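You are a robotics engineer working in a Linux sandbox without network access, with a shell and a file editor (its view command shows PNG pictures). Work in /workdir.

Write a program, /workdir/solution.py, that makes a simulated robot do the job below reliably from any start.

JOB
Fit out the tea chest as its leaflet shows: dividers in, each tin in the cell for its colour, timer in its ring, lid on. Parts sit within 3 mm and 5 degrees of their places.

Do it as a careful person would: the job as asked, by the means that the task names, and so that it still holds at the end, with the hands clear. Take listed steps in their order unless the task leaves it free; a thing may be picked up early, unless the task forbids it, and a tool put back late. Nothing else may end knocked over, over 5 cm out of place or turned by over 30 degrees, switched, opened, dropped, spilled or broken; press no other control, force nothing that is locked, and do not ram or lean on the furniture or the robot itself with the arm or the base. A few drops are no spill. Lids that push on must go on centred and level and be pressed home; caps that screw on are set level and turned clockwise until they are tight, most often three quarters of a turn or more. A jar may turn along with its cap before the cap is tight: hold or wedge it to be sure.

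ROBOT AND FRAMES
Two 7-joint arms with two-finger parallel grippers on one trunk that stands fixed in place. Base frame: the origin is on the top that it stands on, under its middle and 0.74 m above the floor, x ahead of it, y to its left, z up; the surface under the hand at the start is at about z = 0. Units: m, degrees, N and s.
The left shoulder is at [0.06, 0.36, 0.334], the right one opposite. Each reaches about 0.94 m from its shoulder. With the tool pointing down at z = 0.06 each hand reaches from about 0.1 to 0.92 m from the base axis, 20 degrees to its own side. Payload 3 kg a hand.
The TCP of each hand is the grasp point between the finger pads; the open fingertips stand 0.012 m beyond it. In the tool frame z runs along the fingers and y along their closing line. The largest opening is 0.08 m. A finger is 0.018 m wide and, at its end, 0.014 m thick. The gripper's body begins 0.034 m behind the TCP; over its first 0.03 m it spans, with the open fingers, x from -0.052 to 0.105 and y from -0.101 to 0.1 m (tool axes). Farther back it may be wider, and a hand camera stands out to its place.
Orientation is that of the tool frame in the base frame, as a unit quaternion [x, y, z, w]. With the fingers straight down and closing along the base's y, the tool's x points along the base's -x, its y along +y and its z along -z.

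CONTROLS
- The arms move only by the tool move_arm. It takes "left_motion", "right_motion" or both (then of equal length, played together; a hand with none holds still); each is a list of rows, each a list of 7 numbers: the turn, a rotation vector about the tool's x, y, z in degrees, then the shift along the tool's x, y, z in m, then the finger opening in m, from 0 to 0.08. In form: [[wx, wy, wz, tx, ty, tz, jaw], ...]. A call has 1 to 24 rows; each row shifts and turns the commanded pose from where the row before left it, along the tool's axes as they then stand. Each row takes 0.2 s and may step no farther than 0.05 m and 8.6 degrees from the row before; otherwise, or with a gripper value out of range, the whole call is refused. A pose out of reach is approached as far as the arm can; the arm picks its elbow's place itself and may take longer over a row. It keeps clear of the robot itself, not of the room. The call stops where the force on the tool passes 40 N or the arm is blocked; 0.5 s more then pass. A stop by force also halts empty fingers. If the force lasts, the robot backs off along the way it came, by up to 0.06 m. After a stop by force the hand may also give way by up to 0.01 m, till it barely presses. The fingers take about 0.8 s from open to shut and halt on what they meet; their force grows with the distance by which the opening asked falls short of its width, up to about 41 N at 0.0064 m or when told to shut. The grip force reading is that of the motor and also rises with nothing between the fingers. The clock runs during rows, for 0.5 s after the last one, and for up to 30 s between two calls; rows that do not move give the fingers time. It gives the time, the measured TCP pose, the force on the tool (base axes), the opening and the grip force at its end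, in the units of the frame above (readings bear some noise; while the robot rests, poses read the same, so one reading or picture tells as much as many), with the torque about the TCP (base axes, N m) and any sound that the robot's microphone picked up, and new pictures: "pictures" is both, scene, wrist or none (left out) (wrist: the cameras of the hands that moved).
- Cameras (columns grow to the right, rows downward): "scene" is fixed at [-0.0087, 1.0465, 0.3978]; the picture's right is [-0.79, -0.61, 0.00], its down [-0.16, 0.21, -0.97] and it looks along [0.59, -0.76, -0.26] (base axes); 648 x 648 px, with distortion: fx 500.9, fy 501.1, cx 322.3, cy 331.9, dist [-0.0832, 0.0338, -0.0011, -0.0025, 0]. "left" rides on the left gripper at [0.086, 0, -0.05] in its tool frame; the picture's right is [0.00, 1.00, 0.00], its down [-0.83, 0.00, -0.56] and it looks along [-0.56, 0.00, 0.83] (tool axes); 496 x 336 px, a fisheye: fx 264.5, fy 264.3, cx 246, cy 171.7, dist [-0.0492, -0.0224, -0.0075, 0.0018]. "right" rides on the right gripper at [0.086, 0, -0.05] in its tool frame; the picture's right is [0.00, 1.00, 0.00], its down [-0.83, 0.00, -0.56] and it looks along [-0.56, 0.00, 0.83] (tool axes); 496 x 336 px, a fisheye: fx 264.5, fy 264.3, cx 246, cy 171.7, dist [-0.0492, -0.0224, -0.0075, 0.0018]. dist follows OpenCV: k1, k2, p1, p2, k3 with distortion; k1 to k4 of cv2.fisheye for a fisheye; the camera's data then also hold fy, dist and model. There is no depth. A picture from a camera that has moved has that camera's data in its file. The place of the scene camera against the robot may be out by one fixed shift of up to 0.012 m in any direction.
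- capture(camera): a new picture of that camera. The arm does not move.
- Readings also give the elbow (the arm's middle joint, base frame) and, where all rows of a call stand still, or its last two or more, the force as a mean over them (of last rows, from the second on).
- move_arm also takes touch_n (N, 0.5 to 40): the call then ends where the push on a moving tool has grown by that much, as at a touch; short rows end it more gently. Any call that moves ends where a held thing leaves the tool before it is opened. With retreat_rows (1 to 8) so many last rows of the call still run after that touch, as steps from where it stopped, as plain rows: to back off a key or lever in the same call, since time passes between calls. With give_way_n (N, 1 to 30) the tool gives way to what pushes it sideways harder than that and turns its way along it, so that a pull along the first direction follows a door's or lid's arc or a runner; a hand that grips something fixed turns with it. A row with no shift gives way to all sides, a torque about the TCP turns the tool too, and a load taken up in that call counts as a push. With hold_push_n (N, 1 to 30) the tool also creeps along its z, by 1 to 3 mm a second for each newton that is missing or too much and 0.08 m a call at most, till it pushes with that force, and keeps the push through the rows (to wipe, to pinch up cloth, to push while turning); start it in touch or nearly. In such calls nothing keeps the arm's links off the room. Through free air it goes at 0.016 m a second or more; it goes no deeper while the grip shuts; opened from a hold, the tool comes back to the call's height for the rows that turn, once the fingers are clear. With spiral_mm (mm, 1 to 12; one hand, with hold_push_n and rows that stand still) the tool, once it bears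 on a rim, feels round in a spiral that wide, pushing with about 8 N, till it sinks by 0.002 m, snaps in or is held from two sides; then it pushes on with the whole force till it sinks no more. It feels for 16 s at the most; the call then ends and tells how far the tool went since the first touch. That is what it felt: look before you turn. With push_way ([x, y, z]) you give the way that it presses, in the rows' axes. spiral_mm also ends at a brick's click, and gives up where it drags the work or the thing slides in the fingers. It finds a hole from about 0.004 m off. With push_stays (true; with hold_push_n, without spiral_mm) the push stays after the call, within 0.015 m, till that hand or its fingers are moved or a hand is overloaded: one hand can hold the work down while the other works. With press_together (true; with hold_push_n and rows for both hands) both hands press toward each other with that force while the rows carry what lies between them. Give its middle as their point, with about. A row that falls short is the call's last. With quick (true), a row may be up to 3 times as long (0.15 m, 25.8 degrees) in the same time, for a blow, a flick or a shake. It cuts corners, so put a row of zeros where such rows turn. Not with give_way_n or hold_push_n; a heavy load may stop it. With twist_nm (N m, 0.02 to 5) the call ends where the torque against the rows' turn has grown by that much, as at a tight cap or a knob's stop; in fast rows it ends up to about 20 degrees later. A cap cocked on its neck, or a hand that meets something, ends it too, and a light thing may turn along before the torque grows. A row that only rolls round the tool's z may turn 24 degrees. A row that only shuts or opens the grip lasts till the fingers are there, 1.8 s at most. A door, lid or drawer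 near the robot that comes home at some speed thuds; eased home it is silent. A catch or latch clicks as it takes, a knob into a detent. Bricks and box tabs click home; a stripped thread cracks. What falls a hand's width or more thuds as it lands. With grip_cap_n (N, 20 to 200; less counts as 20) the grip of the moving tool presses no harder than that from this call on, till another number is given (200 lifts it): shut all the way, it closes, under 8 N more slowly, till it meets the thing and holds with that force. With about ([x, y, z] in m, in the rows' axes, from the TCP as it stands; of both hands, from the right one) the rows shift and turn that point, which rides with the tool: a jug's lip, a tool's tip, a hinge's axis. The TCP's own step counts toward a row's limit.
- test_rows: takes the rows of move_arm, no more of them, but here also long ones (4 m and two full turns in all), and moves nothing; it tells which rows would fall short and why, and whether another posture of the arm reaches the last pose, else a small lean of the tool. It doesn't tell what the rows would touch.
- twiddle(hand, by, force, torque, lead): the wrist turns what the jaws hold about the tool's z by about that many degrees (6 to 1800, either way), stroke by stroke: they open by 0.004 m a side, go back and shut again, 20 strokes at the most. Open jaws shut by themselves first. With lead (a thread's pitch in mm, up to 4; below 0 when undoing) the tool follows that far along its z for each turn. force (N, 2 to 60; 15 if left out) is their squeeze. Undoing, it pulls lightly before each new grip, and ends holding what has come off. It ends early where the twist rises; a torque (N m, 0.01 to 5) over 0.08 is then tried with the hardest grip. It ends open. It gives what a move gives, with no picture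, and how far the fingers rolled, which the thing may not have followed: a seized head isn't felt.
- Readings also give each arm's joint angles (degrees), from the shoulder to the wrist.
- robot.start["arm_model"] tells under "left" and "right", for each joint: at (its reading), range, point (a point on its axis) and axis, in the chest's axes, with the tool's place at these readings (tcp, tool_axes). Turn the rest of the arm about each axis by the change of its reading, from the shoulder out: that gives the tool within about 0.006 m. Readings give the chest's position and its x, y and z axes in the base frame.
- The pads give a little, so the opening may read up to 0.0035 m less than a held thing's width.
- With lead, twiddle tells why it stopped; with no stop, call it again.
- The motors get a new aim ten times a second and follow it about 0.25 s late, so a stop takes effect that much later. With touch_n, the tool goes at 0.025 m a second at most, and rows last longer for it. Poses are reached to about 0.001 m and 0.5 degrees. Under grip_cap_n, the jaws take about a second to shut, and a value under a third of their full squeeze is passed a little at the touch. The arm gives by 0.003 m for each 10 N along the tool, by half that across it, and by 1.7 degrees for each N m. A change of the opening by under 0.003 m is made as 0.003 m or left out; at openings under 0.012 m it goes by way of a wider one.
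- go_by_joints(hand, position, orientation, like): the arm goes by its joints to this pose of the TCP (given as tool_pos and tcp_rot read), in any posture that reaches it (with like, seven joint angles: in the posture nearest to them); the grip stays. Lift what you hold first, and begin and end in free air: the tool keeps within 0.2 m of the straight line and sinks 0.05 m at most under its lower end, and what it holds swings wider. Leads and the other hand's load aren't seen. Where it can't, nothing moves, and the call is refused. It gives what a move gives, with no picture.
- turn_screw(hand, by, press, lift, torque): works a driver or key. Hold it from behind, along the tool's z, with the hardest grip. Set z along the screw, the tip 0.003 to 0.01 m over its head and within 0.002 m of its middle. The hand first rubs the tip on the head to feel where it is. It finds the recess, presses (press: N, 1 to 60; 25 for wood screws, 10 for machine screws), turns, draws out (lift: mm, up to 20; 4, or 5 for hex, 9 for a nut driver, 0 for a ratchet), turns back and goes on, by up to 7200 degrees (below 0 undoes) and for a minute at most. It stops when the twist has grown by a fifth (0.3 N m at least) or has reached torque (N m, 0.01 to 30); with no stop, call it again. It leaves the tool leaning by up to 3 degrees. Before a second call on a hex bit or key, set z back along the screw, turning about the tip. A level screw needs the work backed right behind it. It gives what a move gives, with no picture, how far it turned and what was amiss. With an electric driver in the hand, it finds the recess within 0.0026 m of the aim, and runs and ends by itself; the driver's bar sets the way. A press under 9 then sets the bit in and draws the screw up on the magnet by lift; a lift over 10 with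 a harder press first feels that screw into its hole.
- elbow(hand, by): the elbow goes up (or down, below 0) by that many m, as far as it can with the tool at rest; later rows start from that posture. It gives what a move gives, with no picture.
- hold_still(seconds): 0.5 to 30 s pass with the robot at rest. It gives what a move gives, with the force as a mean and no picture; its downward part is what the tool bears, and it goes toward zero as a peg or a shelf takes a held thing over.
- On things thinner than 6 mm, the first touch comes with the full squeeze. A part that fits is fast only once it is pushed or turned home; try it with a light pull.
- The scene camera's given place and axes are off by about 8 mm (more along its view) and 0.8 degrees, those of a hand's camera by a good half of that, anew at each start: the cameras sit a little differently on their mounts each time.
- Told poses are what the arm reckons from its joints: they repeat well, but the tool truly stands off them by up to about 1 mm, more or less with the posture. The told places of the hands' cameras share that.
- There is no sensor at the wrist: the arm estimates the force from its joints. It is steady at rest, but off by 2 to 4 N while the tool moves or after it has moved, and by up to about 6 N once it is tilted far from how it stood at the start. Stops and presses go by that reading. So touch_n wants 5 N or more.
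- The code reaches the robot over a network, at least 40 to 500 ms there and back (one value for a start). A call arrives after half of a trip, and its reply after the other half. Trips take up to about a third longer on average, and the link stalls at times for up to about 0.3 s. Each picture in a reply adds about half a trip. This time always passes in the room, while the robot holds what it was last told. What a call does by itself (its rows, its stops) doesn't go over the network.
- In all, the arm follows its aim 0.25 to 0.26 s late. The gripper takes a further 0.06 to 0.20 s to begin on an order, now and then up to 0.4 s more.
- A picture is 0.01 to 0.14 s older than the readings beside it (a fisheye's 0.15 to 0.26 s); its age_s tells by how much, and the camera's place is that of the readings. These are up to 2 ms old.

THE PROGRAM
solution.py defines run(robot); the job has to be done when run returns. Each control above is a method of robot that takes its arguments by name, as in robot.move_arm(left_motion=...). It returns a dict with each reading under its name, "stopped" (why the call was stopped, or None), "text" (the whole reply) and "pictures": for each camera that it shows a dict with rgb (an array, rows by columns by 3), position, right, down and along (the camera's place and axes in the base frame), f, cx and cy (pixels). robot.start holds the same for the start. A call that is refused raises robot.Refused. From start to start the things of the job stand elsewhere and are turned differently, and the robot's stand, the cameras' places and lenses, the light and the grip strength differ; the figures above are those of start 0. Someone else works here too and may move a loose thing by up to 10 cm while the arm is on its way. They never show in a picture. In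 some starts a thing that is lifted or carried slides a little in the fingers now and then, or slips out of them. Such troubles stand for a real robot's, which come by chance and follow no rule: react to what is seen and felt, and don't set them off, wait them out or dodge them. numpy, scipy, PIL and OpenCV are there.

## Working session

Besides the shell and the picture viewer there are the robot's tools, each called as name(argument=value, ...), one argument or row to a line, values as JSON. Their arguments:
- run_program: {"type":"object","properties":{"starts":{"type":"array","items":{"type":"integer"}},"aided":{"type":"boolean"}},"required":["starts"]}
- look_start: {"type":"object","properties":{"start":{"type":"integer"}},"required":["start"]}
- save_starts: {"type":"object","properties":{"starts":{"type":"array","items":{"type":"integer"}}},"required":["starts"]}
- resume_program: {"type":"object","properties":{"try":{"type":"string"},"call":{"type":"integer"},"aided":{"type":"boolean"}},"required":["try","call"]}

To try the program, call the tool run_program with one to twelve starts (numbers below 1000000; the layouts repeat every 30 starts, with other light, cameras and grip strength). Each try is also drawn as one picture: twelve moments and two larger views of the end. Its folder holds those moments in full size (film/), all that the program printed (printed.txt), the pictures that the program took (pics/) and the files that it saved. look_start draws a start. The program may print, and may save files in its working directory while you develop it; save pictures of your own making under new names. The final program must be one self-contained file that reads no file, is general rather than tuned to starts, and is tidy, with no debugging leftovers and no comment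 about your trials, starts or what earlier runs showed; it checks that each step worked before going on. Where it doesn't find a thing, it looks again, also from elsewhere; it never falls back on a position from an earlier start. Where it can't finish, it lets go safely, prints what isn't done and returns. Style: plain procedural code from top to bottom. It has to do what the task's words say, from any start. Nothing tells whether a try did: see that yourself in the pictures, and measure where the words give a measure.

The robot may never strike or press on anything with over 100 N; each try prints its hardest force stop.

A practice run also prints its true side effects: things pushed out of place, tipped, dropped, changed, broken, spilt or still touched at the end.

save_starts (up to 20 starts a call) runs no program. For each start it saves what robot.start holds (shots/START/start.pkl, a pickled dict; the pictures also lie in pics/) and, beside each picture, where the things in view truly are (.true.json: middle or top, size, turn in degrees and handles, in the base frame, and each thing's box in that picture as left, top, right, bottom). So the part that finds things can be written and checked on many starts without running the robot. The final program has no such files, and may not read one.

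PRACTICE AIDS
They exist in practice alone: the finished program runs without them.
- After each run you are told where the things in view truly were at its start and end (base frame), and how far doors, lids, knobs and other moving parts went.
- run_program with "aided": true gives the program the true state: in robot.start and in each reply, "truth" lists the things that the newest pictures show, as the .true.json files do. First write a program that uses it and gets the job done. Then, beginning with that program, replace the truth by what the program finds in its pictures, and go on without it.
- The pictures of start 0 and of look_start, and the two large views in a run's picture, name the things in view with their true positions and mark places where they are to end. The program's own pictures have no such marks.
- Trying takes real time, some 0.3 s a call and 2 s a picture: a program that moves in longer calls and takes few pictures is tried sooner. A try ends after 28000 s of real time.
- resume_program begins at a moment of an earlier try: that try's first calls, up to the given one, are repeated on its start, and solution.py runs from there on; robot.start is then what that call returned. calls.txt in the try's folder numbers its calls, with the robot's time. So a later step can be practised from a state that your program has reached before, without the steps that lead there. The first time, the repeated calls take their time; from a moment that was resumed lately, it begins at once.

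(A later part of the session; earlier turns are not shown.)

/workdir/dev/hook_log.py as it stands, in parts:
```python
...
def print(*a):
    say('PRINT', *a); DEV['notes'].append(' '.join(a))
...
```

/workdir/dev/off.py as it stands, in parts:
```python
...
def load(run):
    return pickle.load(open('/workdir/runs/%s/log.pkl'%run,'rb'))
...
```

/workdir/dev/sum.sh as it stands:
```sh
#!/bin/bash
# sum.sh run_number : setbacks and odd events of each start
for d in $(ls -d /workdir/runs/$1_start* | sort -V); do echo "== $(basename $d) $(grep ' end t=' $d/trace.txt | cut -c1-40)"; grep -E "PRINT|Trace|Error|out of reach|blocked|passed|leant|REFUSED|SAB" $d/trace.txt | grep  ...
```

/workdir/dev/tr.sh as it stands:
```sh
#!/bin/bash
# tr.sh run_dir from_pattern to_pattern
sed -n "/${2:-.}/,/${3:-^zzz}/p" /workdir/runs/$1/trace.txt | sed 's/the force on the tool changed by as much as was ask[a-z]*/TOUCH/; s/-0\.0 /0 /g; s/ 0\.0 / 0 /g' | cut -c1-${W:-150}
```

run_program(
  starts=[65,66,67,71,72,73,74,75,76,77],
  aided=true,
)

```text
start 65: the program ran to its end; ended at 1651 s after 2165 calls; force stops 0; side effects: none; picture: runs/025_start65/film.png
truly, at the start (base frame, m): tea chest middle [0.355, -0.034, 0.031], turned -87.0 degrees; long divider middle [0.235, -0.409, 0.029], turned -76.0 degrees; short divider middle [0.274, -0.356, 0.029], turned 14.0 degrees; short divider middle [0.322, -0.343, 0.029], turned 14.0 degrees; red tea tin middle [0.447, 0.383, 0.041], turned -172.0 degrees; green tea tin middle [0.348, 0.313, 0.041], turned -78.0 degrees; blue tea tin middle [0.491, 0.269, 0.041], turned 107.0 degrees; yellow tea tin middle [0.224, 0.317, 0.041], turned -147.0 degrees; black tea tin middle [0.368, 0.219, 0.041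], turned -78.0 degrees; orange tea tin middle [0.276, 0.199, 0.041], turned -78.0 degrees; sand timer middle [0.325, -0.466, 0.039], turned -76.0 degrees; tea chest lid middle [0.433, -0.348, 0.034], turned -76.0 degrees; tea chest leaflet middle [0.587, -0.054, 0.133], turned -88.0 degrees; parts tray middle [0.359, 0.279, 0.007], turned -78.0 degrees; filter hopper middle [0.93, -0.06, 0.313], turned 40.0 degrees; water filter jug middle [0.946, -0.046, 0.225], turned 40.0 degrees
truly, at the end (base frame, m): tea chest middle [0.355, -0.034, 0.031], turned -87.0 degrees; long divider middle [0.353, -0.01, 0.035], turned 93.0 degrees; short divider middle [0.355, -0.04, 0.035], turned 94.0 degrees; short divider middle [0.351, 0.02, 0.035], turned 94.0 degrees; red tea tin middle [0.379, 0.052, 0.047], turned 94.0 degrees; green tea tin middle [0.383, -0.008, 0.047], turned -176.0 degrees; blue tea tin middle [0.386, -0.068, 0.047], turned 3.0 degrees; yellow tea tin middle [0.321, 0.048, 0.047], turned 3.0 degrees; black tea tin middle [0.447, 0.029, 0.027], turned -81.0 degrees; sand timer middle [0.325, -0.466, 0.039], turned -76.0 degrees; tea chest lid middle [0.432, -0.348, 0.034], turned -76.0 degrees
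7 setbacks; ['Not done: black tin, orange tin, timer, lid']

start 66: the program ran to its end; ended at 1813 s after 1193 calls; force stops 1, the hardest at 57 N; side effects: none; picture: runs/025_start66/film.png
truly, at the start (base frame, m): tea chest middle [0.295, 0.05, 0.031], turned -90.0 degrees; long divider middle [0.216, -0.304, 0.029], turned -79.0 degrees; short divider middle [0.257, -0.253, 0.029], turned 11.0 degrees; short divider middle [0.306, -0.243, 0.029], turned 11.0 degrees; red tea tin middle [0.434, 0.49, 0.045], turned -137.0 degrees; green tea tin middle [0.356, 0.407, 0.041], turned -75.0 degrees; blue tea tin middle [0.472, 0.339, 0.041], turned -75.0 degrees; yellow tea tin middle [0.259, 0.406, 0.041], turned 84.0 degrees; black tea tin middle [0.406, 0.301, 0.041], turned 57.0 degrees; orange tea tin middle [0.291, 0.29, 0.041], turned -75.0 degrees; sand timer middle [0.303, -0.366, 0.039], turned -79.0 degrees; tea chest lid middle [0.416, -0.253, 0.034], turned -79.0 degrees; tea chest leaflet middle [0.584, 0.034, 0.133], turned -90.0 degrees; parts tray middle [0.369, 0.375, 0.007], turned -75.0 degrees; instant coffee jar lid middle [0.92, 0.32, 0.256], turned 180.0 degrees; instant coffee jar middle [0.92, 0.32, 0.19], turned 180.0 degrees
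truly, at the end (base frame, m): tea chest middle [0.295, 0.05, 0.031], turned -90.0 degrees; long divider middle [0.295, 0.073, 0.035], turned -90.0 degrees; red tea tin middle [0.325, 0.133, 0.047], turned 180.0 degrees; green tea tin middle [0.325, 0.074, 0.047], turned 180.0 degrees; yellow tea tin middle [0.265, 0.134, 0.047], turned 1.0 degrees; black tea tin middle [0.265, 0.075, 0.047], turned 0.0 degrees; sand timer middle [0.296, -0.05, 0.045], turned 47.0 degrees; tea chest lid middle [0.296, 0.073, 0.084], turned -90.0 degrees
17 setbacks; ['The chest is fitted out.']

start 67: the program ran to its end; ended at 1810 s after 1467 calls; force stops 0; side effects: none; picture: runs/025_start67/film.png
truly, at the start (base frame, m): tea chest middle [0.295, -0.05, 0.031], turned -90.0 degrees; long divider middle [0.233, -0.41, 0.029], turned -77.0 degrees; short divider middle [0.272, -0.358, 0.029], turned 13.0 degrees; short divider middle [0.321, -0.347, 0.029], turned 13.0 degrees; red tea tin middle [0.414, 0.388, 0.045], turned 52.0 degrees; green tea tin middle [0.361, 0.278, 0.041], turned -82.0 degrees; blue tea tin middle [0.441, 0.297, 0.041], turned 4.0 degrees; yellow tea tin middle [0.269, 0.277, 0.041], turned -88.0 degrees; black tea tin middle [0.371, 0.192, 0.041], turned -41.0 degrees; orange tea tin middle [0.266, 0.195, 0.041], turned -76.0 degrees; sand timer middle [0.399, -0.487, 0.039], turned 159.0 degrees; tea chest lid middle [0.431, -0.353, 0.034], turned -77.0 degrees; tea chest leaflet middle [0.591, -0.061, 0.133], turned -89.0 degrees; filter hopper middle [0.93, -0.06, 0.313], turned 40.0 degrees; parts tray middle [0.348, 0.276, 0.007], turned -77.0 degrees; filter jug lid middle [0.93, -0.06, 0.393], turned 40.0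 degrees
truly, at the end (base frame, m): tea chest middle [0.295, -0.05, 0.031], turned -90.0 degrees; long divider middle [0.294, -0.026, 0.035], turned 90.0 degrees; short divider middle [0.294, 0.004, 0.035], turned 90.0 degrees; red tea tin middle [0.325, 0.033, 0.047], turned 0.0 degrees; green tea tin middle [0.324, -0.026, 0.047], turned 180.0 degrees; yellow tea tin middle [0.265, 0.035, 0.047], turned 180.0 degrees; black tea tin middle [0.265, -0.026, 0.047], turned -90.0 degrees; sand timer middle [0.295, -0.15, 0.045], turned -164.0 degrees; tea chest lid middle [0.295, -0.027, 0.084], turned -90.0 degrees
6 setbacks; ['The chest is fitted out.']

start 71: the program ran to its end; ended at 1601 s after 812 calls; force stops 0; side effects: none; picture: runs/025_start71/film.png
truly, at the start (base frame, m): tea chest middle [0.295, 0.15, 0.031], turned -90.0 degrees; long divider middle [0.218, -0.206, 0.029], turned -76.0 degrees; short divider middle [0.257, -0.153, 0.029], turned 14.0 degrees; short divider middle [0.305, -0.141, 0.029], turned 14.0 degrees; red tea tin middle [0.436, 0.557, 0.041], turned 28.0 degrees; green tea tin middle [0.304, 0.513, 0.041], turned -99.0 degrees; blue tea tin middle [0.445, 0.425, 0.041], turned -78.0 degrees; yellow tea tin middle [0.22, 0.45, 0.041], turned -97.0 degrees; black tea tin middle [0.371, 0.44, 0.041], turned 78.0 degrees; orange tea tin middle [0.261, 0.385, 0.041], turned -78.0 degrees; sand timer middle [0.308, -0.264, 0.039], turned -76.0 degrees; tea chest lid middle [0.416, -0.146, 0.034], turned -76.0 degrees; tea chest leaflet middle [0.57, 0.149, 0.133], turned -88.0 degrees; parts tray middle [0.344, 0.466, 0.007], turned -78.0 degrees; filter hopper middle [0.93, 0.14, 0.313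], turned 40.0 degrees; filter jug lid middle [0.93, 0.14, 0.393], turned 40.0 degrees
truly, at the end (base frame, m): tea chest middle [0.296, 0.15, 0.031], turned -90.0 degrees; sand timer middle [0.295, 0.051, 0.045], turned -9.0 degrees; tea chest lid middle [0.296, 0.173, 0.084], turned -90.0 degrees
7 setbacks; ['The chest is fitted out.']

start 72: the program ran to its end; ended at 1622 s after 876 calls; force stops 0; side effects: none; picture: runs/025_start72/film.png
truly, at the start (base frame, m): tea chest middle [0.341, 0.15, 0.031], turned -81.0 degrees; long divider middle [0.212, -0.203, 0.029], turned -78.0 degrees; short divider middle [0.253, -0.152, 0.029], turned 12.0 degrees; short divider middle [0.302, -0.142, 0.029], turned 12.0 degrees; red tea tin middle [0.426, 0.518, 0.041], turned -78.0 degrees; green tea tin middle [0.334, 0.498, 0.041], turned -78.0 degrees; blue tea tin middle [0.446, 0.424, 0.041], turned -78.0 degrees; yellow tea tin middle [0.209, 0.505, 0.045], turned -136.0 degrees; black tea tin middle [0.354, 0.405, 0.041], turned -78.0 degrees; orange tea tin middle [0.262, 0.385, 0.041], turned -78.0 degrees; sand timer middle [0.325, -0.299, 0.039], turned 19.0 degrees; tea chest lid middle [0.412, -0.152, 0.034], turned -78.0 degrees; tea chest leaflet middle [0.58, 0.135, 0.133], turned -90.0 degrees; parts tray middle [0.345, 0.465, 0.007], turned -78.0 degrees; filter hopper middle [0.93, 0.14, 0.313], turned 40.0 degrees; filter jug lid middle [0.93, 0.14, 0.393], turned 40.0 degrees
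truly, at the end (base frame, m): tea chest middle [0.342, 0.151, 0.031], turned -81.0 degrees; long divider middle [0.338, 0.174, 0.035], turned -81.0 degrees; red tea tin middle [0.357, 0.238, 0.047], turned -170.0 degrees; green tea tin middle [0.367, 0.18, 0.047], turned -170.0 degrees; blue tea tin middle [0.378, 0.12, 0.047], turned 100.0 degrees; yellow tea tin middle [0.299, 0.229, 0.047], turned 100.0 degrees; black tea tin middle [0.309, 0.169, 0.047], turned -170.0 degrees; sand timer middle [0.358, 0.051, 0.045], turned -7.0 degrees; tea chest lid middle [0.337, 0.173, 0.084], turned -81.0 degrees
8 setbacks; ['The chest is fitted out.']

start 73: the program ran to its end; ended at 1773 s after 757 calls; force stops 0; side effects: none; picture: runs/025_start73/film.png
truly, at the start (base frame, m): tea chest middle [0.295, -0.05, 0.031], turned -90.0 degrees; long divider middle [0.228, -0.423, 0.029], turned -76.0 degrees; short divider middle [0.266, -0.371, 0.029], turned 14.0 degrees; short divider middle [0.315, -0.358, 0.029], turned 14.0 degrees; red tea tin middle [0.432, 0.328, 0.041], turned -77.0 degrees; green tea tin middle [0.341, 0.306, 0.041], turned -77.0 degrees; blue tea tin middle [0.455, 0.235, 0.041], turned -77.0 degrees; yellow tea tin middle [0.233, 0.32, 0.041], turned -154.0 degrees; black tea tin middle [0.376, 0.201, 0.041], turned -84.0 degrees; orange tea tin middle [0.272, 0.191, 0.041], turned -77.0 degrees; sand timer middle [0.318, -0.481, 0.039], turned -76.0 degrees; tea chest lid middle [0.425, -0.364, 0.034], turned -76.0 degrees; tea chest leaflet middle [0.581, -0.07, 0.133], turned -88.0 degrees; parts tray middle [0.353, 0.273, 0.007], turned -77.0 degrees; filter jug lid middle [0.93, -0.06, 0.393],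 turned 40.0 degrees; filter hopper middle [0.93, -0.06, 0.313], turned 40.0 degrees
truly, at the end (base frame, m): tea chest middle [0.295, -0.05, 0.031], turned -90.0 degrees; long divider middle [0.295, -0.026, 0.035], turned 90.0 degrees; short divider middle [0.295, -0.056, 0.035], turned 90.0 degrees; short divider middle [0.295, 0.004, 0.035], turned 90.0 degrees; red tea tin middle [0.325, 0.034, 0.047], turned 180.0 degrees; green tea tin middle [0.325, -0.026, 0.047], turned 91.0 degrees; blue tea tin middle [0.324, -0.087, 0.047], turned -180.0 degrees; yellow tea tin middle [0.264, 0.035, 0.047], turned 180.0 degrees; black tea tin middle [0.265, -0.025, 0.047], turned 180.0 degrees; orange tea tin middle [0.264, -0.086, 0.047], turned -90.0 degrees; sand timer middle [0.409, -0.18, 0.013], turned 30.0 degrees; tea chest lid middle [0.425, -0.364, 0.034], turned -76.0 degrees
13 setbacks; ['Not done: timer, lid']

start 74: the program ran to its end; ended at 945 s after 485 calls; force stops 0; side effects: none; picture: runs/025_start74/film.png
truly, at the start (base frame, m): tea chest middle [0.334, 0.048, 0.031], turned -86.0 degrees; long divider middle [0.233, -0.298, 0.029], turned -77.0 degrees; short divider middle [0.272, -0.245, 0.029], turned 13.0 degrees; short divider middle [0.321, -0.234, 0.029], turned 13.0 degrees; red tea tin middle [0.415, 0.463, 0.041], turned 48.0 degrees; green tea tin middle [0.318, 0.431, 0.041], turned -83.0 degrees; blue tea tin middle [0.446, 0.324, 0.041], turned -78.0 degrees; yellow tea tin middle [0.234, 0.416, 0.041], turned 134.0 degrees; black tea tin middle [0.367, 0.341, 0.041], turned 171.0 degrees; orange tea tin middle [0.262, 0.285, 0.041], turned -78.0 degrees; sand timer middle [0.323,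 -0.357, 0.039], turned -77.0 degrees; tea chest lid middle [0.431, -0.24, 0.034], turned -77.0 degrees; tea chest leaflet middle [0.59, 0.053, 0.133], turned -88.0 degrees; parts tray middle [0.345, 0.365, 0.007], turned -78.0 degrees; filter hopper middle [0.93, 0.04, 0.313], turned 40.0 degrees; filter jug lid middle [0.93, 0.04, 0.393], turned 40.0 degrees
truly, at the end (base frame, m): tea chest middle [0.334, 0.048, 0.031], turned -86.0 degrees; short divider middle [0.33, 0.102, 0.035], turned 94.0 degrees; red tea tin middle [0.357, 0.135, 0.047], turned -86.0 degrees; green tea tin middle [0.363, 0.075, 0.047], turned -176.0 degrees; blue tea tin middle [0.367, 0.014, 0.047], turned -175.0 degrees; yellow tea tin middle [0.298, 0.13, 0.047], turned 3.0 degrees; black tea tin middle [0.303, 0.071, 0.047], turned -176.0 degrees; orange tea tin middle [0.3, 0.005, 0.076], turned 111.0 degrees; sand timer middle [0.322, -0.357, 0.039], turned -76.0 degrees; tea chest lid middle [0.431, -0.24, 0.034], turned -76.0 degrees
14 setbacks; ['Not done: orange tin, timer, lid']

start 75: the program ran to its end; ended at 1680 s after 895 calls; force stops 0; side effects: none; picture: runs/025_start75/film.png
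truly, at the start (base frame, m): tea chest middle [0.336, 0.002, 0.031], turned -86.0 degrees; long divider middle [0.233, -0.382, 0.029], turned -75.0 degrees; short divider middle [0.271, -0.329, 0.029], turned 15.0 degrees; short divider middle [0.319, -0.316, 0.029], turned 15.0 degrees; red tea tin middle [0.482, 0.388, 0.041], turned 31.0 degrees; green tea tin middle [0.348, 0.373, 0.041], turned -42.0 degrees; blue tea tin middle [0.472, 0.278, 0.041], turned -80.0 degrees; yellow tea tin middle [0.27, 0.339, 0.041], turned -80.0 degrees; black tea tin middle [0.378, 0.285, 0.041], turned -93.0 degrees; orange tea tin middle [0.287, 0.244, 0.041], turned -80.0 degrees; sand timer middle [0.323, -0.439, 0.039], turned -76.0 degrees; tea chest lid middle [0.43, -0.321, 0.034], turned -75.0 degrees; tea chest leaflet middle [0.583, -0.025, 0.133], turned -87.0 degrees; parts tray middle [0.372, 0.322, 0.007], turned -80.0 degrees; parts tray middle [0.357, -0.35, 0.01], turned -76.0 degrees; instant coffee jar lid middle [0.92, 0.27, 0.256], turned 180.0 degrees
truly, at the end (base frame, m): tea chest middle [0.335, 0.002, 0.031], turned -86.0 degrees; long divider middle [0.334, 0.026, 0.035], turned -86.0 degrees; short divider middle [0.331, 0.055, 0.035], turned 94.0 degrees; red tea tin middle [0.36, 0.086, 0.047], turned -86.0 degrees; green tea tin middle [0.364, 0.028, 0.047], turned -86.0 degrees; yellow tea tin middle [0.299, 0.084, 0.047], turned -176.0 degrees; black tea tin middle [0.303, 0.023, 0.047], turned -176.0 degrees; sand timer middle [0.308, -0.152, 0.013], turned -159.0 degrees; tea chest lid middle [0.333, 0.025, 0.084], turned -86.0 degrees
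7 setbacks; ['The chest is fitted out.']

start 76: the program ran to its end; ended at 1150 s after 616 calls; force stops 0; side effects: none; picture: runs/025_start76/film.png
truly, at the start (base frame, m): tea chest middle [0.319, 0.049, 0.031], turned -87.0 degrees; short divider middle [0.303, -0.237, 0.029], turned 13.0 degrees; red tea tin middle [0.417, 0.483, 0.041], turned 13.0 degrees; green tea tin middle [0.334, 0.398, 0.041], turned -78.0 degrees; blue tea tin middle [0.483, 0.336, 0.041], turned 19.0 degrees; yellow tea tin middle [0.249, 0.385, 0.041], turned 173.0 degrees; black tea tin middle [0.354, 0.305, 0.041], turned -78.0 degrees; orange tea tin middle [0.262, 0.285, 0.041], turned -78.0 degrees; tea chest lid middle [0.413, -0.244, 0.034], turned -77.0 degrees; tea chest leaflet middle [0.575, 0.046, 0.133], turned -89.0 degrees; filter hopper middle [0.93, 0.04, 0.313], turned 40.0 degrees; filter jug lid middle [0.93, 0.04, 0.393], turned 40.0 degrees; water filter jug middle [0.946, 0.054, 0.225], turned 40.0 degrees; coffee bean jar lid middle [0.92, 0.2, 0.256], turned 180.0 degrees; parts tray middle [0.345, 0.365, 0.007], turned -78.0 degrees; coffee bean jar middle [0.92, 0.2, 0.19], turned 180.0 degrees
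truly, at the end (base frame, m): tea chest middle [0.319, 0.049, 0.031], turned -87.0 degrees; long divider middle [0.317, 0.073, 0.035], turned -87.0 degrees; red tea tin middle [0.345, 0.134, 0.047], turned -87.0 degrees; green tea tin middle [0.349, 0.075, 0.047], turned -177.0 degrees; yellow tea tin middle [0.284, 0.132, 0.047], turned 93.0 degrees; black tea tin middle [0.288, 0.071, 0.047], turned -177.0 degrees; sand timer middle [0.324, -0.051, 0.045], turned 13.0 degrees; tea chest lid middle [0.318, 0.072, 0.084], turned -87.0 degrees
truly, parts that move: mill crank turns from 0 (shut) to 360 (open) degrees: 0 at the start, 0 to 0 on the way, 0 at the end
4 setbacks; ['The chest is fitted out.']

start 77: the program ran to its end; ended at 1411 s after 666 calls; force stops 0; side effects: none; picture: runs/025_start77/film.png
truly, at the start (base frame, m): tea chest middle [0.326, 0.098, 0.031], turned -97.0 degrees; long divider middle [0.227, -0.282, 0.029], turned -75.0 degrees; short divider middle [0.265, -0.229, 0.029], turned 15.0 degrees; short divider middle [0.314, -0.217, 0.029], turned 15.0 degrees; red tea tin middle [0.403, 0.538, 0.045], turned 85.0 degrees; green tea tin middle [0.314, 0.499, 0.041], turned 79.0 degrees; blue tea tin middle [0.436, 0.466, 0.041], turned 22.0 degrees; yellow tea tin middle [0.232, 0.438, 0.041], turned -79.0 degrees; black tea tin middle [0.342, 0.363, 0.041], turned -79.0 degrees; orange tea tin middle [0.25, 0.344, 0.041], turned -78.0 degrees; sand timer middle [0.394, -0.355, 0.039], turned -155.0 degrees; tea chest lid middle [0.424, -0.221, 0.034], turned -75.0 degrees; tea chest leaflet middle [0.577, 0.075, 0.133], turned -87.0 degrees; parts tray middle [0.334, 0.423, 0.007], turned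 -79.0 degrees; filter jug lid middle [0.93, 0.09, 0.393], turned 40.0 degrees; filter hopper middle [0.93, 0.09, 0.313], turned 40.0 degrees
truly, at the end (base frame, m): tea chest middle [0.326, 0.098, 0.031], turned -97.0 degrees; long divider middle [0.33, 0.121, 0.035], turned -97.0 degrees; red tea tin middle [0.366, 0.178, 0.047], turned -97.0 degrees; green tea tin middle [0.359, 0.118, 0.047], turned -97.0 degrees; yellow tea tin middle [0.308, 0.185, 0.047], turned 173.0 degrees; black tea tin middle [0.299, 0.126, 0.047], turned 173.0 degrees; sand timer middle [0.315, -0.002, 0.045], turned -105.0 degrees; tea chest lid middle [0.329, 0.121, 0.084], turned -97.0 degrees
5 setbacks; ['The chest is fitted out.']
```

```bash
cd /workdir; N=22 W=130 dev/sum.sh 025 | grep -v "dropped on purpose"; grep -c push_clear runs/025_*/trace.txt
```

```text
== 025_start65 2165  end t=1650 real 3714
271  SAB green tin 14 25 (-146.0 45.9 130.5 | 33.8 13.9 28.2)
394  SAB black tin 7 19 (-191.4 -14.9 131.2 | 105.4 21.4 23.8)
630  PRINT black tin: the fingers missed the black tin
1036  PRINT black tin: the black tin is not where it was
2165  PRINT Not done: black tin, orange tin, timer, lid
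== 025_start66 1193  end t=1813 real 3369
115  PRINT long divider: the long divider did not go down
255  PRINT second short divider: the second short divider did not go down
372  SAB blue tin 8 27 (-240.5 144.1 132.6 | 167.3 -29.5 10.3)
430  !! left None {'left hand out of reach, approached as far as the arm can': "row 10 (row 10: the arm would meet the robot's bod
430  SAB yellow tin 5 27 (-342.4 19.4 122.5 | 77.7 -22.9 7.1)
484  PRINT black tin: the black tin slipped out of the fingers
539  PRINT orange tin: the orange tin is not where it was
600  SAB timer 13 27 (243.7 30.0 100.4 | 150.3 0.3 -0.1)
708  !! right  the force on the tool passed its limit at 57 N (the reading  [0.1, -0.8, 0.4] [0.3169, -0.2624, 0.0324] 0.0436
709  PRINT timer: the hand did not get down to the timer
918  !! right None {'right hand out of reach, approached as far as the arm can': 'row 8 (row 8: joint 2, 4 at its end (1 is at the
922  PRINT timer: there is no way to a free place for the timer
932  PRINT timer: there is no way to the seat of the timer with this grip
962  PRINT timer: the timer is not where it was
1023  PRINT timer: the chest is not where it was
1064  PRINT timer: there is no way to a free place for the timer
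1104  SAB lid 5 23 (270.4 103.4 101.3 | -170.4 0.3 -0.2)
1126  PRINT lid: there is no way to take hold of the lid
== 025_start67 1467  end t=1810 real 3160
239  PRINT red tin: the red tin is not where it was
292  PRINT green tin: the green tin is not where it was
347  SAB blue tin 10 25 (-220.5 115.7 133.4 | 57.6 9.0 29.9)
540  SAB orange tin 13 21 (-16.2 -57.8 129.1 | 107.0 18.5 24.3)
1318  SAB timer 13 25 (217.6 47.3 99.1 | 154.4 0.3 -0.1)
1406  SAB lid 7 23 (218.1 92.3 100.9 | -170.9 0.4 0.0)
== 025_start71 812  end t=1601 real 3369
118  PRINT long divider: the long divider did not go down
338  SAB blue tin 15 25 (-65.4 65.4 129.6 | 112.8 -14.8 28.2)
510  SAB orange tin 14 28 (-93.4 54.2 128.9 | 128.9 -19.9 19.1)
607  SAB timer 19 24 (124.4 0.5 98.7 | 179.8 0.1 -0.5)
689  SAB lid 18 23 (0.1 -0.1 99.5 | -179.8 0.1 0.0)
717  PRINT lid: there is no way to take hold of the lid
== 025_start72 876  end t=1622 real 2941
275  PRINT green tin: the green tin slipped out of the fingers
327  SAB blue tin 9 25 (-120.7 141.4 131.5 | 70.7 -29.7 -11.1)
419  PRINT yellow tin: the yellow tin slipped out of the fingers
483  SAB black tin 13 24 (-117.7 25.6 130.1 | 35.2 19.0 25.3)
630  SAB timer 18 24 (124.0 -1.0 100.4 | 165.2 -0.1 -0.1)
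678  PRINT timer: the hand did not get down to the timer
713  PRINT timer: the timer is not where it was
809  SAB lid 7 23 (222.1 13.9 102.4 | -178.5 0.1 0.2)
== 025_start73 757  end t=1773 real 3151
261  PRINT green tin: the green tin is not where it was
287  SAB green tin 20 25 (-10.2 68.2 131.8 | 82.2 -28.6 12.1)
413  SAB yellow tin 7 31 (-296.4 17.5 128.2 | 131.2 18.9 -16.2)
531  SAB timer 20 26 (123.4 1.2 99.9 | 180.0 -0.1 -0.0)
563  PRINT timer: the hand did not get down to the timer
605  PRINT timer: there is no way to take hold of the timer
638  PRINT timer: there is no way to the seat of the timer with this grip
722  PRINT timer: the timer is not where it was
754  PRINT timer: there is no way to the seat of the timer with this grip
757  PRINT Not done: timer, lid
== 025_start74 485  end t=945 real 1637
251  PRINT red tin: the red tin slipped out of the fingers
400  SAB black tin 17 23 (-110.9 9.6 103.2 | 122.2 -0.2 0.3)
458  SAB orange tin 23 28 (64.3 5.2 130.2 | -11.2 3.5 28.9)
459  REFUSED move_arm row 4 steps farther than a row can; nothing moved
460  PRINT orange tin: row 4 steps farther than a row can; nothing moved
461  REFUSED move_arm row 4 steps farther than a row can; nothing moved
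462  PRINT orange tin: row 4 steps farther than a row can; nothing moved
463  REFUSED move_arm row 4 steps farther than a row can; nothing moved
464  PRINT orange tin: row 4 steps farther than a row can; nothing moved
465  REFUSED move_arm row 4 steps farther than a row can; nothing moved
466  PRINT orange tin: row 4 steps farther than a row can; nothing moved
467  REFUSED move_arm row 4 steps farther than a row can; nothing moved
468  PRINT orange tin: row 4 steps farther than a row can; nothing moved
469  REFUSED move_arm row 4 steps farther than a row can; nothing moved
470  PRINT orange tin: row 4 steps farther than a row can; nothing moved
471  REFUSED move_arm row 4 steps farther than a row can; nothing moved
472  PRINT orange tin: row 4 steps farther than a row can; nothing moved
473  REFUSED move_arm row 4 steps farther than a row can; nothing moved
474  PRINT orange tin: row 4 steps farther than a row can; nothing moved
475  REFUSED move_arm row 4 steps farther than a row can; nothing moved
== 025_start75 895  end t=1680 real 3495
175  PRINT long divider: the long divider slipped out of the fingers
583  SAB yellow tin 24 28 (-32.1 -50.8 129.7 | 17.4 -18.0 -22.4)
640  SAB black tin 13 23 (-107.7 30.8 131.4 | 24.1 8.1 29.8)
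699  PRINT orange tin: the orange tin is not where it was
755  SAB timer 3 28 (471.3 -24.6 99.2 | 84.8 0.4 0.5)
813  SAB lid 11 23 (116.7 24.4 102.6 | -176.4 0.2 0.3)
835  PRINT lid: there is no way to take hold of the lid
== 025_start76 616  end t=1150 real 2025
336  SAB yellow tin 7 28 (-317.9 62.3 133.2 | 169.9 -2.0 -31.7)
426  SAB orange tin 4 28 (-232.5 -14.6 130.4 | -179.6 -16.4 -24.4)
495  SAB timer 4 27 (433.2 13.4 100.7 | 86.3 0.3 -0.4)
551  SAB lid 12 23 (79.7 20.0 101.0 | -177.5 0.4 -0.1)
== 025_start77 666  end t=1411 real 2575
277  SAB green tin 4 26 (-359.6 -93.5 132.3 | 78.0 26.6 -14.9)
432  SAB orange tin 7 31 (-213.7 9.8 133.5 | 120.1 -27.7 -15.1)
512  SAB timer 4 25 (441.9 109.8 103.2 | 103.3 -0.2 -0.4)
528  PRINT timer: the timer is not where it was
606  SAB lid 8 23 (191.2 77.4 101.9 | -167.4 0.3 0.1)
runs/025_start65/trace.txt:0
runs/025_start66/trace.txt:1
runs/025_start67/trace.txt:0
runs/025_start71/trace.txt:2
runs/025_start72/trace.txt:0
runs/025_start73/trace.txt:1
runs/025_start74/trace.txt:0
runs/025_start75/trace.txt:1
runs/025_start76/trace.txt:0
runs/025_start77/trace.txt:0
```

```bash
cd /workdir; dev/tr.sh 025_start75 'SAB timer' | grep -v "joints" | sed 's/; the commanded pose now lies on the row.s line, as fa//' | awk '/agreement/{a++; if(a>0 && !chk) next} /- check/{chk=1} /> lid/{chk=0} {print}' | cut -c1-130 | head -90
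```

```text
755  SAB timer 3 28 (471.3 -24.6 99.2 | 84.8 0.4 0.5)
755  PRINT timer: dropped on purpose
755 > timer 1 t=1331 real 2586
764  search [758, 761, 764] timer 0.75 (324.8 -439.3 2.6 | -22.2 -0.1 -0.3)
764  - pick_up
768  plan_grasp right #12 cramp 6 s0 [-22.  10.  -0.] open 0.044
771  fit [771] timer 0.78 d(0.4 -0.2 0.2 | 0.1 0.1 0.1)
773  fit [773] timer 0.89 d(-0.7 -0.1 0.4 | -1.0 0 0.2)
775  set_jaw 0.0248
777  - line_up
781  fit [781] chest 0.89 d(0.4 0.4 -0.4 | -0.6 0.4 -0.1)
781  fit [781] timer 0.72 d(0.0 0.2 0 | -0.1 0 -0.1)
785  fit [785] chest 0.80 d(-0.1 -0.1 -0.1 | 0.1 0 -0.1)
788  settle (123.7 0.1 27.1 | 180.0 -0.3 -0.2)
788  - lower
792  !! right  TOUCH  [-1.9, 1.1, 2.3] [0.3419, -0.099, 0.0757] 0.0248
792  move short right by (0.1 0.6 -0.6 | 0 0.0 -0.0) (123.8 -0.5 10.6 | 180.0 -0.3 -0.2)
792  lower (123.8 -0.5 10.6 | 180.0 -0.3 -0.2) F [-1.9, 1.1, 2.3]
794  - check
797  fit [797] chest 0.76 d(0.4 0 -0.1 | 0 0.1 -0.0)
797  agreement [797] timer fill 0.45 spill 0.02
797 > lid 0 t=1433 real 2789
797  - pick_up
803  plan_grasp right #3 cramp 0 s0 [14. 10.  0.] open 0.046
806  fit [806] lid 0.64 d(1.2 -2.7 0.1 | -0.1 -0.1 0.2)
808  fit [808] lid 0.77 d(-0.8 0.4 -0.9 | 0 0.0 -0.0)
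810  set_jaw 0.0275
813  SAB lid 11 23 (116.7 24.4 102.6 | -176.4 0.2 0.3)
813  PRINT lid: dropped on purpose
813 > lid 1 t=1460 real 2823
822  search [816, 819, 822] lid 0.82 (404.5 -171.0 65.5 | -76.2 15.7 -179.6)
822  - pick_up
835  push_clear lid
835  PRINT lid: there is no way to take hold of the lid
835 > lid 2 t=1539 real 3164
844  search [838, 841, 844] lid 0.85 (370.0 -226.3 14.0 | 115.8 -6.3 -0.5)
844  - pick_up
849  plan_grasp right #4 cramp 0 s0 [56.  6.  5.] open 0.046
852  fit [852] lid 0.86 d(0.1 -0.2 -0.5 | 0.1 -0.2 0.3)
854  fit [854] lid 0.91 d(-0.1 0.1 -0.1 | 0 0 0.0)
856  set_jaw 0.0275
858  - line_up
868  watch 865 (1.0 0.1 -0.2 | 0.1 0 0.1)
868  fit [861, 865] chest 0.92 d(0.1 0 0 | 0.2 -0.1 -0.0)
868  fit [861, 865] lid 0.84 d(0.7 0.3 0.6 | -0.2 0.2 0.0)
875  settle (0.2 -0.2 65.1 | 180.0 0.2 0.1)
875  - lower
880  !! right  TOUCH  [-1.2, 0.9, 1.2] [0.3331, 0.0248, 0.109] 0.0275
880  move short right by (0.7 0.2 -4.5 | 0 0 0.0) (0.1 -0.1 54.5 | 180.0 0.2 0.1)
880  lower (0.1 -0.1 54.5 | 180.0 0.2 0.1) F [-1.2, 0.9, 1.2]
882  - check
891  fit [885, 888, 891] chest 0.95 d(0 0.2 0.6 | 0 0 -0.1)
891  fit [885, 888, 891] lid 0.84 d(-0.4 0 0.1 | -0.4 0 -0.4)
895  PRINT The chest is fitted out.
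895  end t=1680 real 3495
```

```bash
cd /workdir; t() { dev/tr.sh $1 "$2" "$3" | grep -v "joints\|agreement" | sed 's/; the commanded pose now lies on the row.s line, as fa//' | cut -c1-${W:-135}; }; t 025_start74 'SAB orange' | head -8; python - <<'E'
import pickle
log=pickle.load(open('/workdir/runs/025_start74/log.pkl','rb'))
for e in log:
    if e[0]=='call' and 455<=e[1]<=460: print(e[1:6],e[9])
E
grep -n "^45[89]\|^460" runs/025_start74/tests.txt | cut -c1-200; echo; t 025_start65 'SAB black' | head -50; awk '$1>400' runs/025_start65/tests.txt | cut -d: -f2- | sed 's/[0-9.]\+/N/g' | cut -c1-120 | sort | uniq -c | sort -rn | head -6
```

```text
458  SAB orange tin 23 28 (64.3 5.2 130.2 | -11.2 3.5 28.9)
458  PRINT orange tin: dropped on purpose
458 > orange tin 1 t=928 real 1616
459  REFUSED move_arm row 4 steps farther than a row can; nothing moved
460  PRINT orange tin: row 4 steps farther than a row can; nothing moved
460 > orange tin 2 t=928 real 1617
461  REFUSED move_arm row 4 steps farther than a row can; nothing moved
462  PRINT orange tin: row 4 steps farther than a row can; nothing moved
(455, 'left', 920.0, [0.2625, 0.2855, 0.101], [0.152, 0.965, 0.032, -0.212]) [-16.3, -14.8, 41.4, 171.8, 16.3, 45.8, -9.9]
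(457, 'left', 922.1, [0.3119, 0.2678, 0.1728], [0.152, 0.965, 0.032, -0.213]) [-16.6, -21.8, 38.9, 161.2, 15.1, 62.5, -10.8]
(458, 'left', 927.8, [0.3081, 0.0103, 0.1937], [0.798, 0.445, 0.407, 0.019]) [5.7, -0.3, 64.5, 145.4, -58.3, 59.8, -9.1]
117:459 left_ of 9: every row is in reach

394  SAB black tin 7 19 (-191.4 -14.9 131.2 | 105.4 21.4 23.8)
394  PRINT black tin: dropped on purpose
394 > black tin 1 t=832 real 1296
403  fit [397, 400, 403] orange tin 0.16 d(4.3 5.2 -0.1 | -1.1 0 -0.0)
403  search [397, 400, 403] orange tin 0.94 (246.1 205.0 3.9 | 83.2 0 0.2)
403  search [397, 400, 403] black tin 0.56 NO
406  travel FAILED left (-24.4 122.5 200.7 | 100.0 -10.0 -180.0)
409  travel FAILED left (-16.8 79.5 215.0 | 100.0 -22.0 -180.0)
412  travel FAILED left (-28.6 146.7 255.4 | 100.0 -10.0 -180.0)
415  travel FAILED left (-19.0 92.0 273.7 | 100.0 -22.0 -180.0)
418  travel FAILED left (-93.5 2.8 200.7 | -160.0 -10.0 -180.0)
418  travel FAILED left (-52.4 17.8 215.0 | -160.0 -22.0 -180.0)
418  travel FAILED left (-116.6 -5.6 255.4 | -160.0 -10.0 -180.0)
418  travel FAILED left (-64.3 13.4 273.7 | -160.0 -22.0 -180.0)
418  search [418] black tin 0.71 (49.4 0 53.7 | 179.6 6.5 1.0)
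418  - pick_up
620  plan_grasp right #96 cramp 0 s0 [-1. 38. -1.] open 0.052
624  fit [624] black tin 0.54 d(-3.1 0.3 -0.1 | -0.2 0 0.0)
626  fit [626] black tin 0.57 d(0.2 0 0.7 | 0.4 0 -0.0)
628  set_jaw 0.0000
630  PRINT black tin: the fingers missed the black tin
630 > black tin 2 t=1000 real 1852
630  travel FAILED right (-71.1 44.6 291.9 | 160.0 -10.0 180.0)
630  travel FAILED right (-11.4 22.9 312.8 | 160.0 -22.0 180.0)
630  travel FAILED right (-94.2 53.0 346.6 | 160.0 -10.0 180.0)
630  travel FAILED right (-23.3 27.2 371.4 | 160.0 -22.0 180.0)
636  travel FAILED right (29.4 -129.5 291.9 | -100.0 -10.0 180.0)
639  travel FAILED right (40.4 -66.9 312.8 | -100.0 -22.0 180.0)
642  travel FAILED right (25.1 -153.7 346.6 | -100.0 -10.0 180.0)
645  travel FAILED right (38.2 -79.4 371.4 | -100.0 -22.0 180.0)
645  search [633] black tin 0.71 (33.1 -2.2 95.5 | 91.3 6.6 176.8)
645  - pick_up
1032  plan_grasp right #231 cramp 0 s0 [-18.  71. -20.] open 0.072
1036  fit [1036] black tin 0.24 d(0.5 -1.0 -0.2 | 0.6 0 0.1)
1036  PRINT black tin: the black tin is not where it was
1036 > black tin 3 t=1155 real 2331
1036  travel FAILED right (-91.2 43.2 291.9 | 160.0 -10.0 180.0)
1036  travel FAILED right (-31.5 21.5 312.8 | 160.0 -22.0 180.0)
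1036  travel FAILED right (-114.3 51.6 346.6 | 160.0 -10.0 180.0)
1036  travel FAILED right (-43.4 25.8 371.4 | 160.0 -22.0 180.0)
1042  travel FAILED right (9.3 -130.8 291.9 | -100.0 -10.0 180.0)
1045  travel FAILED right (20.3 -68.3 312.8 | -100.0 -22.0 180.0)
1048  travel FAILED right (5.0 -155.1 346.6 | -100.0 -10.0 180.0)
1051  travel FAILED right (18.1 -80.7 371.4 | -100.0 -22.0 180.0)
1051  search [1039] black tin 0.62 (54.8 -0.2 96.1 | -87.9 -15.1 128.8)
1051  - pick_up
1460  plan_grasp right #255 cramp 0 s0 [176. -20.  16.] open 0.072
1464  fit [1464] black tin 0.15 d(-1.5 2.1 1.7 | -1.0 1.2 0.4)
1464  REFIT [1464] black tin 0.29 d(-0.3 2.4 2.1 | -0.2 0.2 0.1)
1464  PRINT black tin: the black tin is not where it was
    144  left hand would fall short: row N, N, N, N (row N: the arm would meet the robot's body; short by N m and N degrees; no 
    133  left hand would fall short: row N, N, N, N, N, N (row N: the arm would meet the robot's body; short by N m and N degree
    130  left hand would fall short: row N, N, N, N, N (row N: the arm would meet the robot's body; short by N m and N degrees; 
    125  right hand would fall short: row N, N, N, N, N, N (row N: the arm would meet the robot's body; short by N m and N degre
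    123  right hand would fall short: row N, N, N, N (row N: the arm would meet the robot's body; short by N m and N degrees; no
    122  right hand would fall short: row N, N, N, N, N (row N: the arm would meet the robot's body; short by N m and N degrees;
```

```bash
cd /workdir; t() { dev/tr.sh $1 "$2" "$3" | grep -v "joints\|agreement\|\] lid" | sed 's/; the commanded pose now lies on the row.s line, as fa//' | cut -c1-${W:-135}; }; t 025_start73 'SAB timer' | head -80
```

```text
531  SAB timer 20 26 (123.4 1.2 99.9 | 180.0 -0.1 -0.0)
531  PRINT timer: dropped on purpose
531 > timer 1 t=1057 real 1619
540  search [534, 537, 540] timer 0.76 (388.3 -198.4 13.6 | 133.8 20.0 -92.4)
540  - pick_up
555  plan_grasp right #1640 cramp 0 s4 [-45.  10.   2.] open 0.080
559  fit [559] timer 0.79 d(-0.5 0 -0.3 | 0 -0.5 -0.1)
561  fit [561] timer 0.75 d(0.3 -0.2 -0.1 | 0 -0.4 -0.1)
562  !! right  TOUCH  [0.9, -0.1, -0.1] [0.3637, -0.2246, 0.0285] 0.0795
562  move short right by (2.2 -0.7 -7.9 | 0.1 0 0.1) 
562  note_bump (363.7 -224.6 28.5 | 135.8 -10.0 177.9)
563  PRINT timer: the hand did not get down to the timer
563 > timer 2 t=1138 real 1816
572  search [566, 569, 572] timer 0.74 (388.3 -198.2 12.2 | -45.4 0.7 88.5)
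572  - pick_up
577  plan_grasp right #1572 cramp 0 s0 [45. 17.  1.] open 0.035
580  fit [580] timer 0.91 d(0.3 0.1 0.4 | 0 -0.7 0.1)
582  fit [582] timer 0.72 d(0.1 0.1 0.7 | 0 0.1 0.2)
583  !! right  TOUCH  [0.9, 0.0, -1.2] [0.3422, -0.243, 0.028] 0.035
583  move short right by (1.3 0.3 -5.3 | 0 0.3 0.2) 
583  note_bump (342.2 -243.0 28.0 | -135.8 -16.5 179.5)
584  PRINT timer: the hand did not get down to the timer
584 > timer 3 t=1216 real 1967
593  search [587, 590, 593] timer 0.75 (388.5 -199.0 13.7 | 133.5 -45.2 -88.0)
593  - pick_up
604  !! right  TOUCH  [-1.3, -0.1, 1.5] [0.3205, -0.2666, 0.0254] 0.0
604  move short right by (-0.2 70.8 -4.0 | -0.1 0.1 -0.2) 
604  note_bump (320.5 -266.6 25.4 | -44.9 -0.1 179.8)
605  push_clear timer
605  PRINT timer: there is no way to take hold of the timer
605 > timer 4 t=1362 real 2388
615  search [609, 612, 615] timer 0.74 (388.4 -198.4 12.4 | -45.3 0.8 88.7)
615  - pick_up
620  plan_grasp right #1716 cramp 0 s0 [-45.   1.  -1.] open 0.080
624  fit [624] timer 0.74 d(1.4 -0.2 0 | 0 -1.6 0.1)
626  fit [626] timer 0.65 d(0.1 -0.2 0.2 | 0 0 0.1)
628  set_jaw 0.0692
630  fit [630] timer 0.58 d(0.1 -0.3 -0.7 | 0.1 0.1 0.2)
631  hand_over False (-0.8 17.0 35.5 | 179.6 0.1 -89.6)
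635  fit [635] timer 0.59 d(0.4 -0.1 -0.3 | 0.3 0.3 0.0)
636  !! right  TOUCH  [0.0, 0.3, -1.3] [0.4166, -0.176, 0.0296] 0.0692
636  move short right by (0.1 -0.8 -2.5 | 0 0 -0.1) (119.1 103.9 12.6 | 119.9 -0.2 90.3)
638  put_down (399.8 -144.3 12.6 | 29.9 0 90.1)
638  PRINT timer: there is no way to the seat of the timer with this grip
638 > timer 5 t=1464 real 2580
638  - pick_up
644  plan_grasp right #1714 cramp 0 s4 [30. 15.  0.] open 0.080
648  fit [648] timer 0.62 d(-0.3 0.1 0.3 | 0 0.6 -0.0)
650  fit [650] timer 0.55 d(-0.1 0.1 -0.1 | 0 0 -0.0)
652  set_jaw 0.0689
654  fit [654] timer 0.57 d(0.1 -0.6 -1.2 | 0.2 0.4 0.2)
655  hand_over False (3.9 16.8 35.8 | 164.6 0.3 -89.7)
659  fit [659] timer 0.59 d(0.2 0.2 -0.2 | 0.1 0.1 0.1)
660  !! right  TOUCH  [1.8, -0.2, 0.0] [0.4175, -0.1747, 0.0294] 0.0689
660  move short right by (-0.7 0.1 -2.4 | 0.1 0.1 -0.2) (117.9 104.2 12.6 | 119.7 -15.0 90.4)
662  put_down (400.1 -143.1 12.6 | 29.8 -14.9 90.2)
662  PRINT timer: there is no way to the seat of the timer with this grip
662 > timer 6 t=1527 real 2710
662  - pick_up
668  plan_grasp right #1712 cramp 0 s8 [30. 15.  0.] open 0.080
672  fit [672] timer 0.56 d(4.2 -1.3 0.5 | 0 -0.2 -0.0)
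674  fit [674] timer 0.50 d(-0.6 0.5 0.1 | 0 0.3 0.0)
676  set_jaw 0.0689
678  fit [678] timer 0.52 d(0.6 -0.3 -1.1 | 0.2 -0.2 0.0)
679  hand_over False (8.1 14.1 35.6 | 149.5 0.1 -89.7)
683  fit [683] timer 0.60 d(-0.1 0.1 -0.2 | -0.1 -0.1 -0.0)
684  !! right  TOUCH  [0.6, 0.2, -1.5] [0.4171, -0.1745, 0.0286] 0.0689
684  move short right by (0.3 0.2 -2.4 | 0.1 0.1 -0.0) (118.4 103.3 12.4 | 119.7 -30.1 90.3)
686  put_down (399.2 -143.6 12.4 | 29.9 -29.9 90.0)
686  PRINT timer: there is no way to the seat of the timer with this grip
686 > timer 7 t=1587 real 2802
686  - pick_up
692  plan_grasp right #1710 cramp 0 s11 [30. 15.  0.] open 0.080
696  fit [696] timer 0.51 d(1.1 -0.7 0 | 0 0 -0.0)
696  REFIT [696] timer 0.63 d(0.1 -0.3 -0.2 | 0 -0.1 -0.0)
698  fit [698] timer 0.55 d(0.4 0.3 0.5 | 0 0 -0.1)
700  set_jaw 0.0689
702  fit [702] timer 0.51 d(-0.6 -0.1 -1.3 | 0.1 0.4 0.4)
703  hand_over False (11.2 11.8 35.7 | 134.6 0.3 -89.9)
707  fit [707] timer 0.57 d(-0.2 0.2 0.1 | -0.1 -0.1 -0.1)
```

```bash
cd /workdir; f() { grep -B$3 -m1 "$2" runs/025_start$1/trace.txt | grep -v "agreement\|joints\|!!" | cut -c1-120; echo; }; f 66 "long divider did not go down" 16; dev/tr.sh 025_start66 "long divider did not go" "check" | grep -v "joints\|!!" | cut -c1-120; f 66 "second short divider did not go down" 16; dev/tr.sh 025_start66 "second short divider did not go" "check" | grep -v "joints\|!!" | cut -c1-120;  f 71 "long divider did not go down" 16; dev/tr.sh 025_start71 "long divider did not go" "check" | grep -v "joints\|!!" | cut -c1-120; cd dev; python off.py 025_start65:397 025_start65:403 025_start65:418 025_start65:633
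```

```text
 76  - pick_up
 80  plan_grasp right #60 cramp 0 s70 [102.  54.   0.] open 0.022
 84  fit [84] long divider 0.51 d(-1.3 0.8 0.0 | 0.1 -0.0 -0.0)
 86  fit [86] long divider 0.56 d(-0.1 -0.2 0.0 | 0.0 0.0 0.0)
 88  set_jaw 0.0040
 90  - line_up
101  watch 98 (0.5 -0.2 -0.6 | 0.0 0.0 0.0)
101  fit [94, 98] chest 0.89 d(-0.1 -0.2 -0.4 | -0.0 0.1 -0.1)
101  fit [94, 98] long divider 0.89 d(0.6 -0.0 -0.1 | -0.1 -0.2 -0.4)
105  fit [105] chest 0.90 d(0.2 0.3 -0.4 | 0.1 -0.0 0.1)
107  settle (-0.1 0.3 65.3 | -180.0 -0.1 -0.3)
107  - lower
114  move short right by (30.0 -0.2 -23.9 | -0.1 0.0 -0.1) (-1.8 0.3 54.3 | -180.0 -0.1 -0.2)
115  PRINT long divider: the long divider did not go down

115  PRINT long divider: the long divider did not go down
115 > long divider 1 t=240 real 376
116  - line_up
126  watch 123 (0.2 -0.7 -0.6 | 0 0.1 0.0)
126  fit [119, 123] chest 0.89 d(0.1 -0.2 0.1 | -0.1 0 -0.1)
126  fit [119, 123] long divider 0.90 d(1.1 -0.2 -1.7 | 0.1 -1.1 -0.2)
130  fit [130] chest 0.90 d(0.5 -0.1 -0.2 | 0 -0.1 0.2)
139  settle (-0.4 0 65.0 | -179.9 0 -0.3)
139  - lower
146  lower (-0.3 0.5 16.0 | -179.9 0 -0.3) F [0.1, 1.5, -0.6]
148  - check
206  - pick_up
211  plan_grasp right #4 cramp 2 s27 [101.  25.  -0.] open 0.022
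215  fit [215] second short divider 0.79 d(0.5 0.6 0.0 | 0.3 -0.0 -0.0)
217  fit [217] second short divider 0.86 d(0.2 -0.0 0.0 | -0.2 -0.0 -0.0)
219  set_jaw 0.0033
221  - line_up
231  watch 228 (0.8 -0.4 -0.7 | -0.0 -0.0 -0.0)
231  fit [224, 228] chest 0.94 d(0.4 -0.4 -0.2 | 0.0 0.2 -0.1)
231  fit [224, 228] second short divider 0.91 d(-0.2 0.6 -0.0 | 0.3 -0.3 -0.1)
235  fit [235] chest 0.95 d(0.1 0.3 -0.2 | -0.0 -0.1 0.1)
244  settle (30.6 0.2 65.0 | -90.3 0.3 -0.3)
244  - lower
254  move short right by (8.0 -0.5 -17.0 | -0.2 -0.1 -0.4) (30.7 -0.0 28.7 | -90.2 0.2 0.2)
255  PRINT second short divider: the second short divider did not go down

255  PRINT second short divider: the second short divider did not go down
255 > second short divider 1 t=526 real 912
256  - line_up
266  watch 263 (0.9 -0.3 -0.3 | 0 -0.1 0.1)
266  fit [259, 263] chest 0.93 d(0.0 0 0.3 | -0.1 -0.1 -0.0)
266  fit [259, 263] second short divider 0.41 d(-3.2 0 2.4 | -0.2 2.2 -0.0)
266  REFIT [259, 263] second short divider 0.89 d(-7.2 -0.1 6.1 | 0.3 13.4 0.1)
270  fit [270] chest 0.89 d(0.4 -0.1 -0.6 | -0.1 0 -0.3)
277  settle (30.0 -0.4 65.3 | -89.9 -0.2 0.0)
277  - lower
287  lower (30.2 -0.6 10.9 | -90.3 0.1 -0.0) F [-5.1, 0.1, 1.1]
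289  - check
 83  plan_grasp right #6 cramp 0 s40 [104.  32.   0.] open 0.022
 87  fit [87] long divider 0.69 d(-1.6 0.7 0.1 | 0.0 -0.0 0.0)
 89  fit [89] long divider 0.72 d(-0.1 -1.1 -0.2 | -0.0 0.0 -1.2)
 89  REFIT [89] long divider 0.86 d(0.5 1.1 0.3 | 0.0 -0.0 1.2)
 91  set_jaw 0.0036
 93  - line_up
104  watch 101 (-0.5 -0.2 -0.4 | -0.0 -0.1 -0.0)
104  fit [97, 101] chest 0.89 d(-0.1 0.2 -0.4 | 0.0 0.1 0.1)
104  fit [97, 101] long divider 0.86 d(-0.2 -0.0 -0.8 | 0.1 -0.3 -0.2)
108  fit [108] chest 0.96 d(-0.1 -0.5 0.0 | 0.0 -0.1 0.2)
110  settle (-0.3 0.2 64.9 | -179.9 -0.3 -0.0)
110  - lower
117  move short right by (21.4 -0.4 -32.8 | -0.2 -0.4 0.3) (0.4 0.9 48.9 | -179.6 -0.8 -0.2)
118  PRINT long divider: the long divider did not go down

118  PRINT long divider: the long divider did not go down
118 > long divider 1 t=238 real 378
119  - line_up
129  watch 126 (-1.2 -0.4 -0.7 | 0.1 -0.1 -0.1)
129  fit [122, 126] chest 0.90 d(0 0.5 0.1 | 0 0.1 -0.2)
129  fit [122, 126] long divider 0.86 d(7.0 0.5 -4.8 | 0.1 -7.5 -0.0)
133  fit [133] chest 0.92 d(0.1 -0.8 0 | 0 0 0.2)
141  settle (0.1 0.4 65.5 | 179.9 0.2 0.0)
141  - lower
148  lower (-0.4 0 10.3 | -180.0 0.2 0.1) F [0.5, 0.2, 2.0]
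150  - check
```

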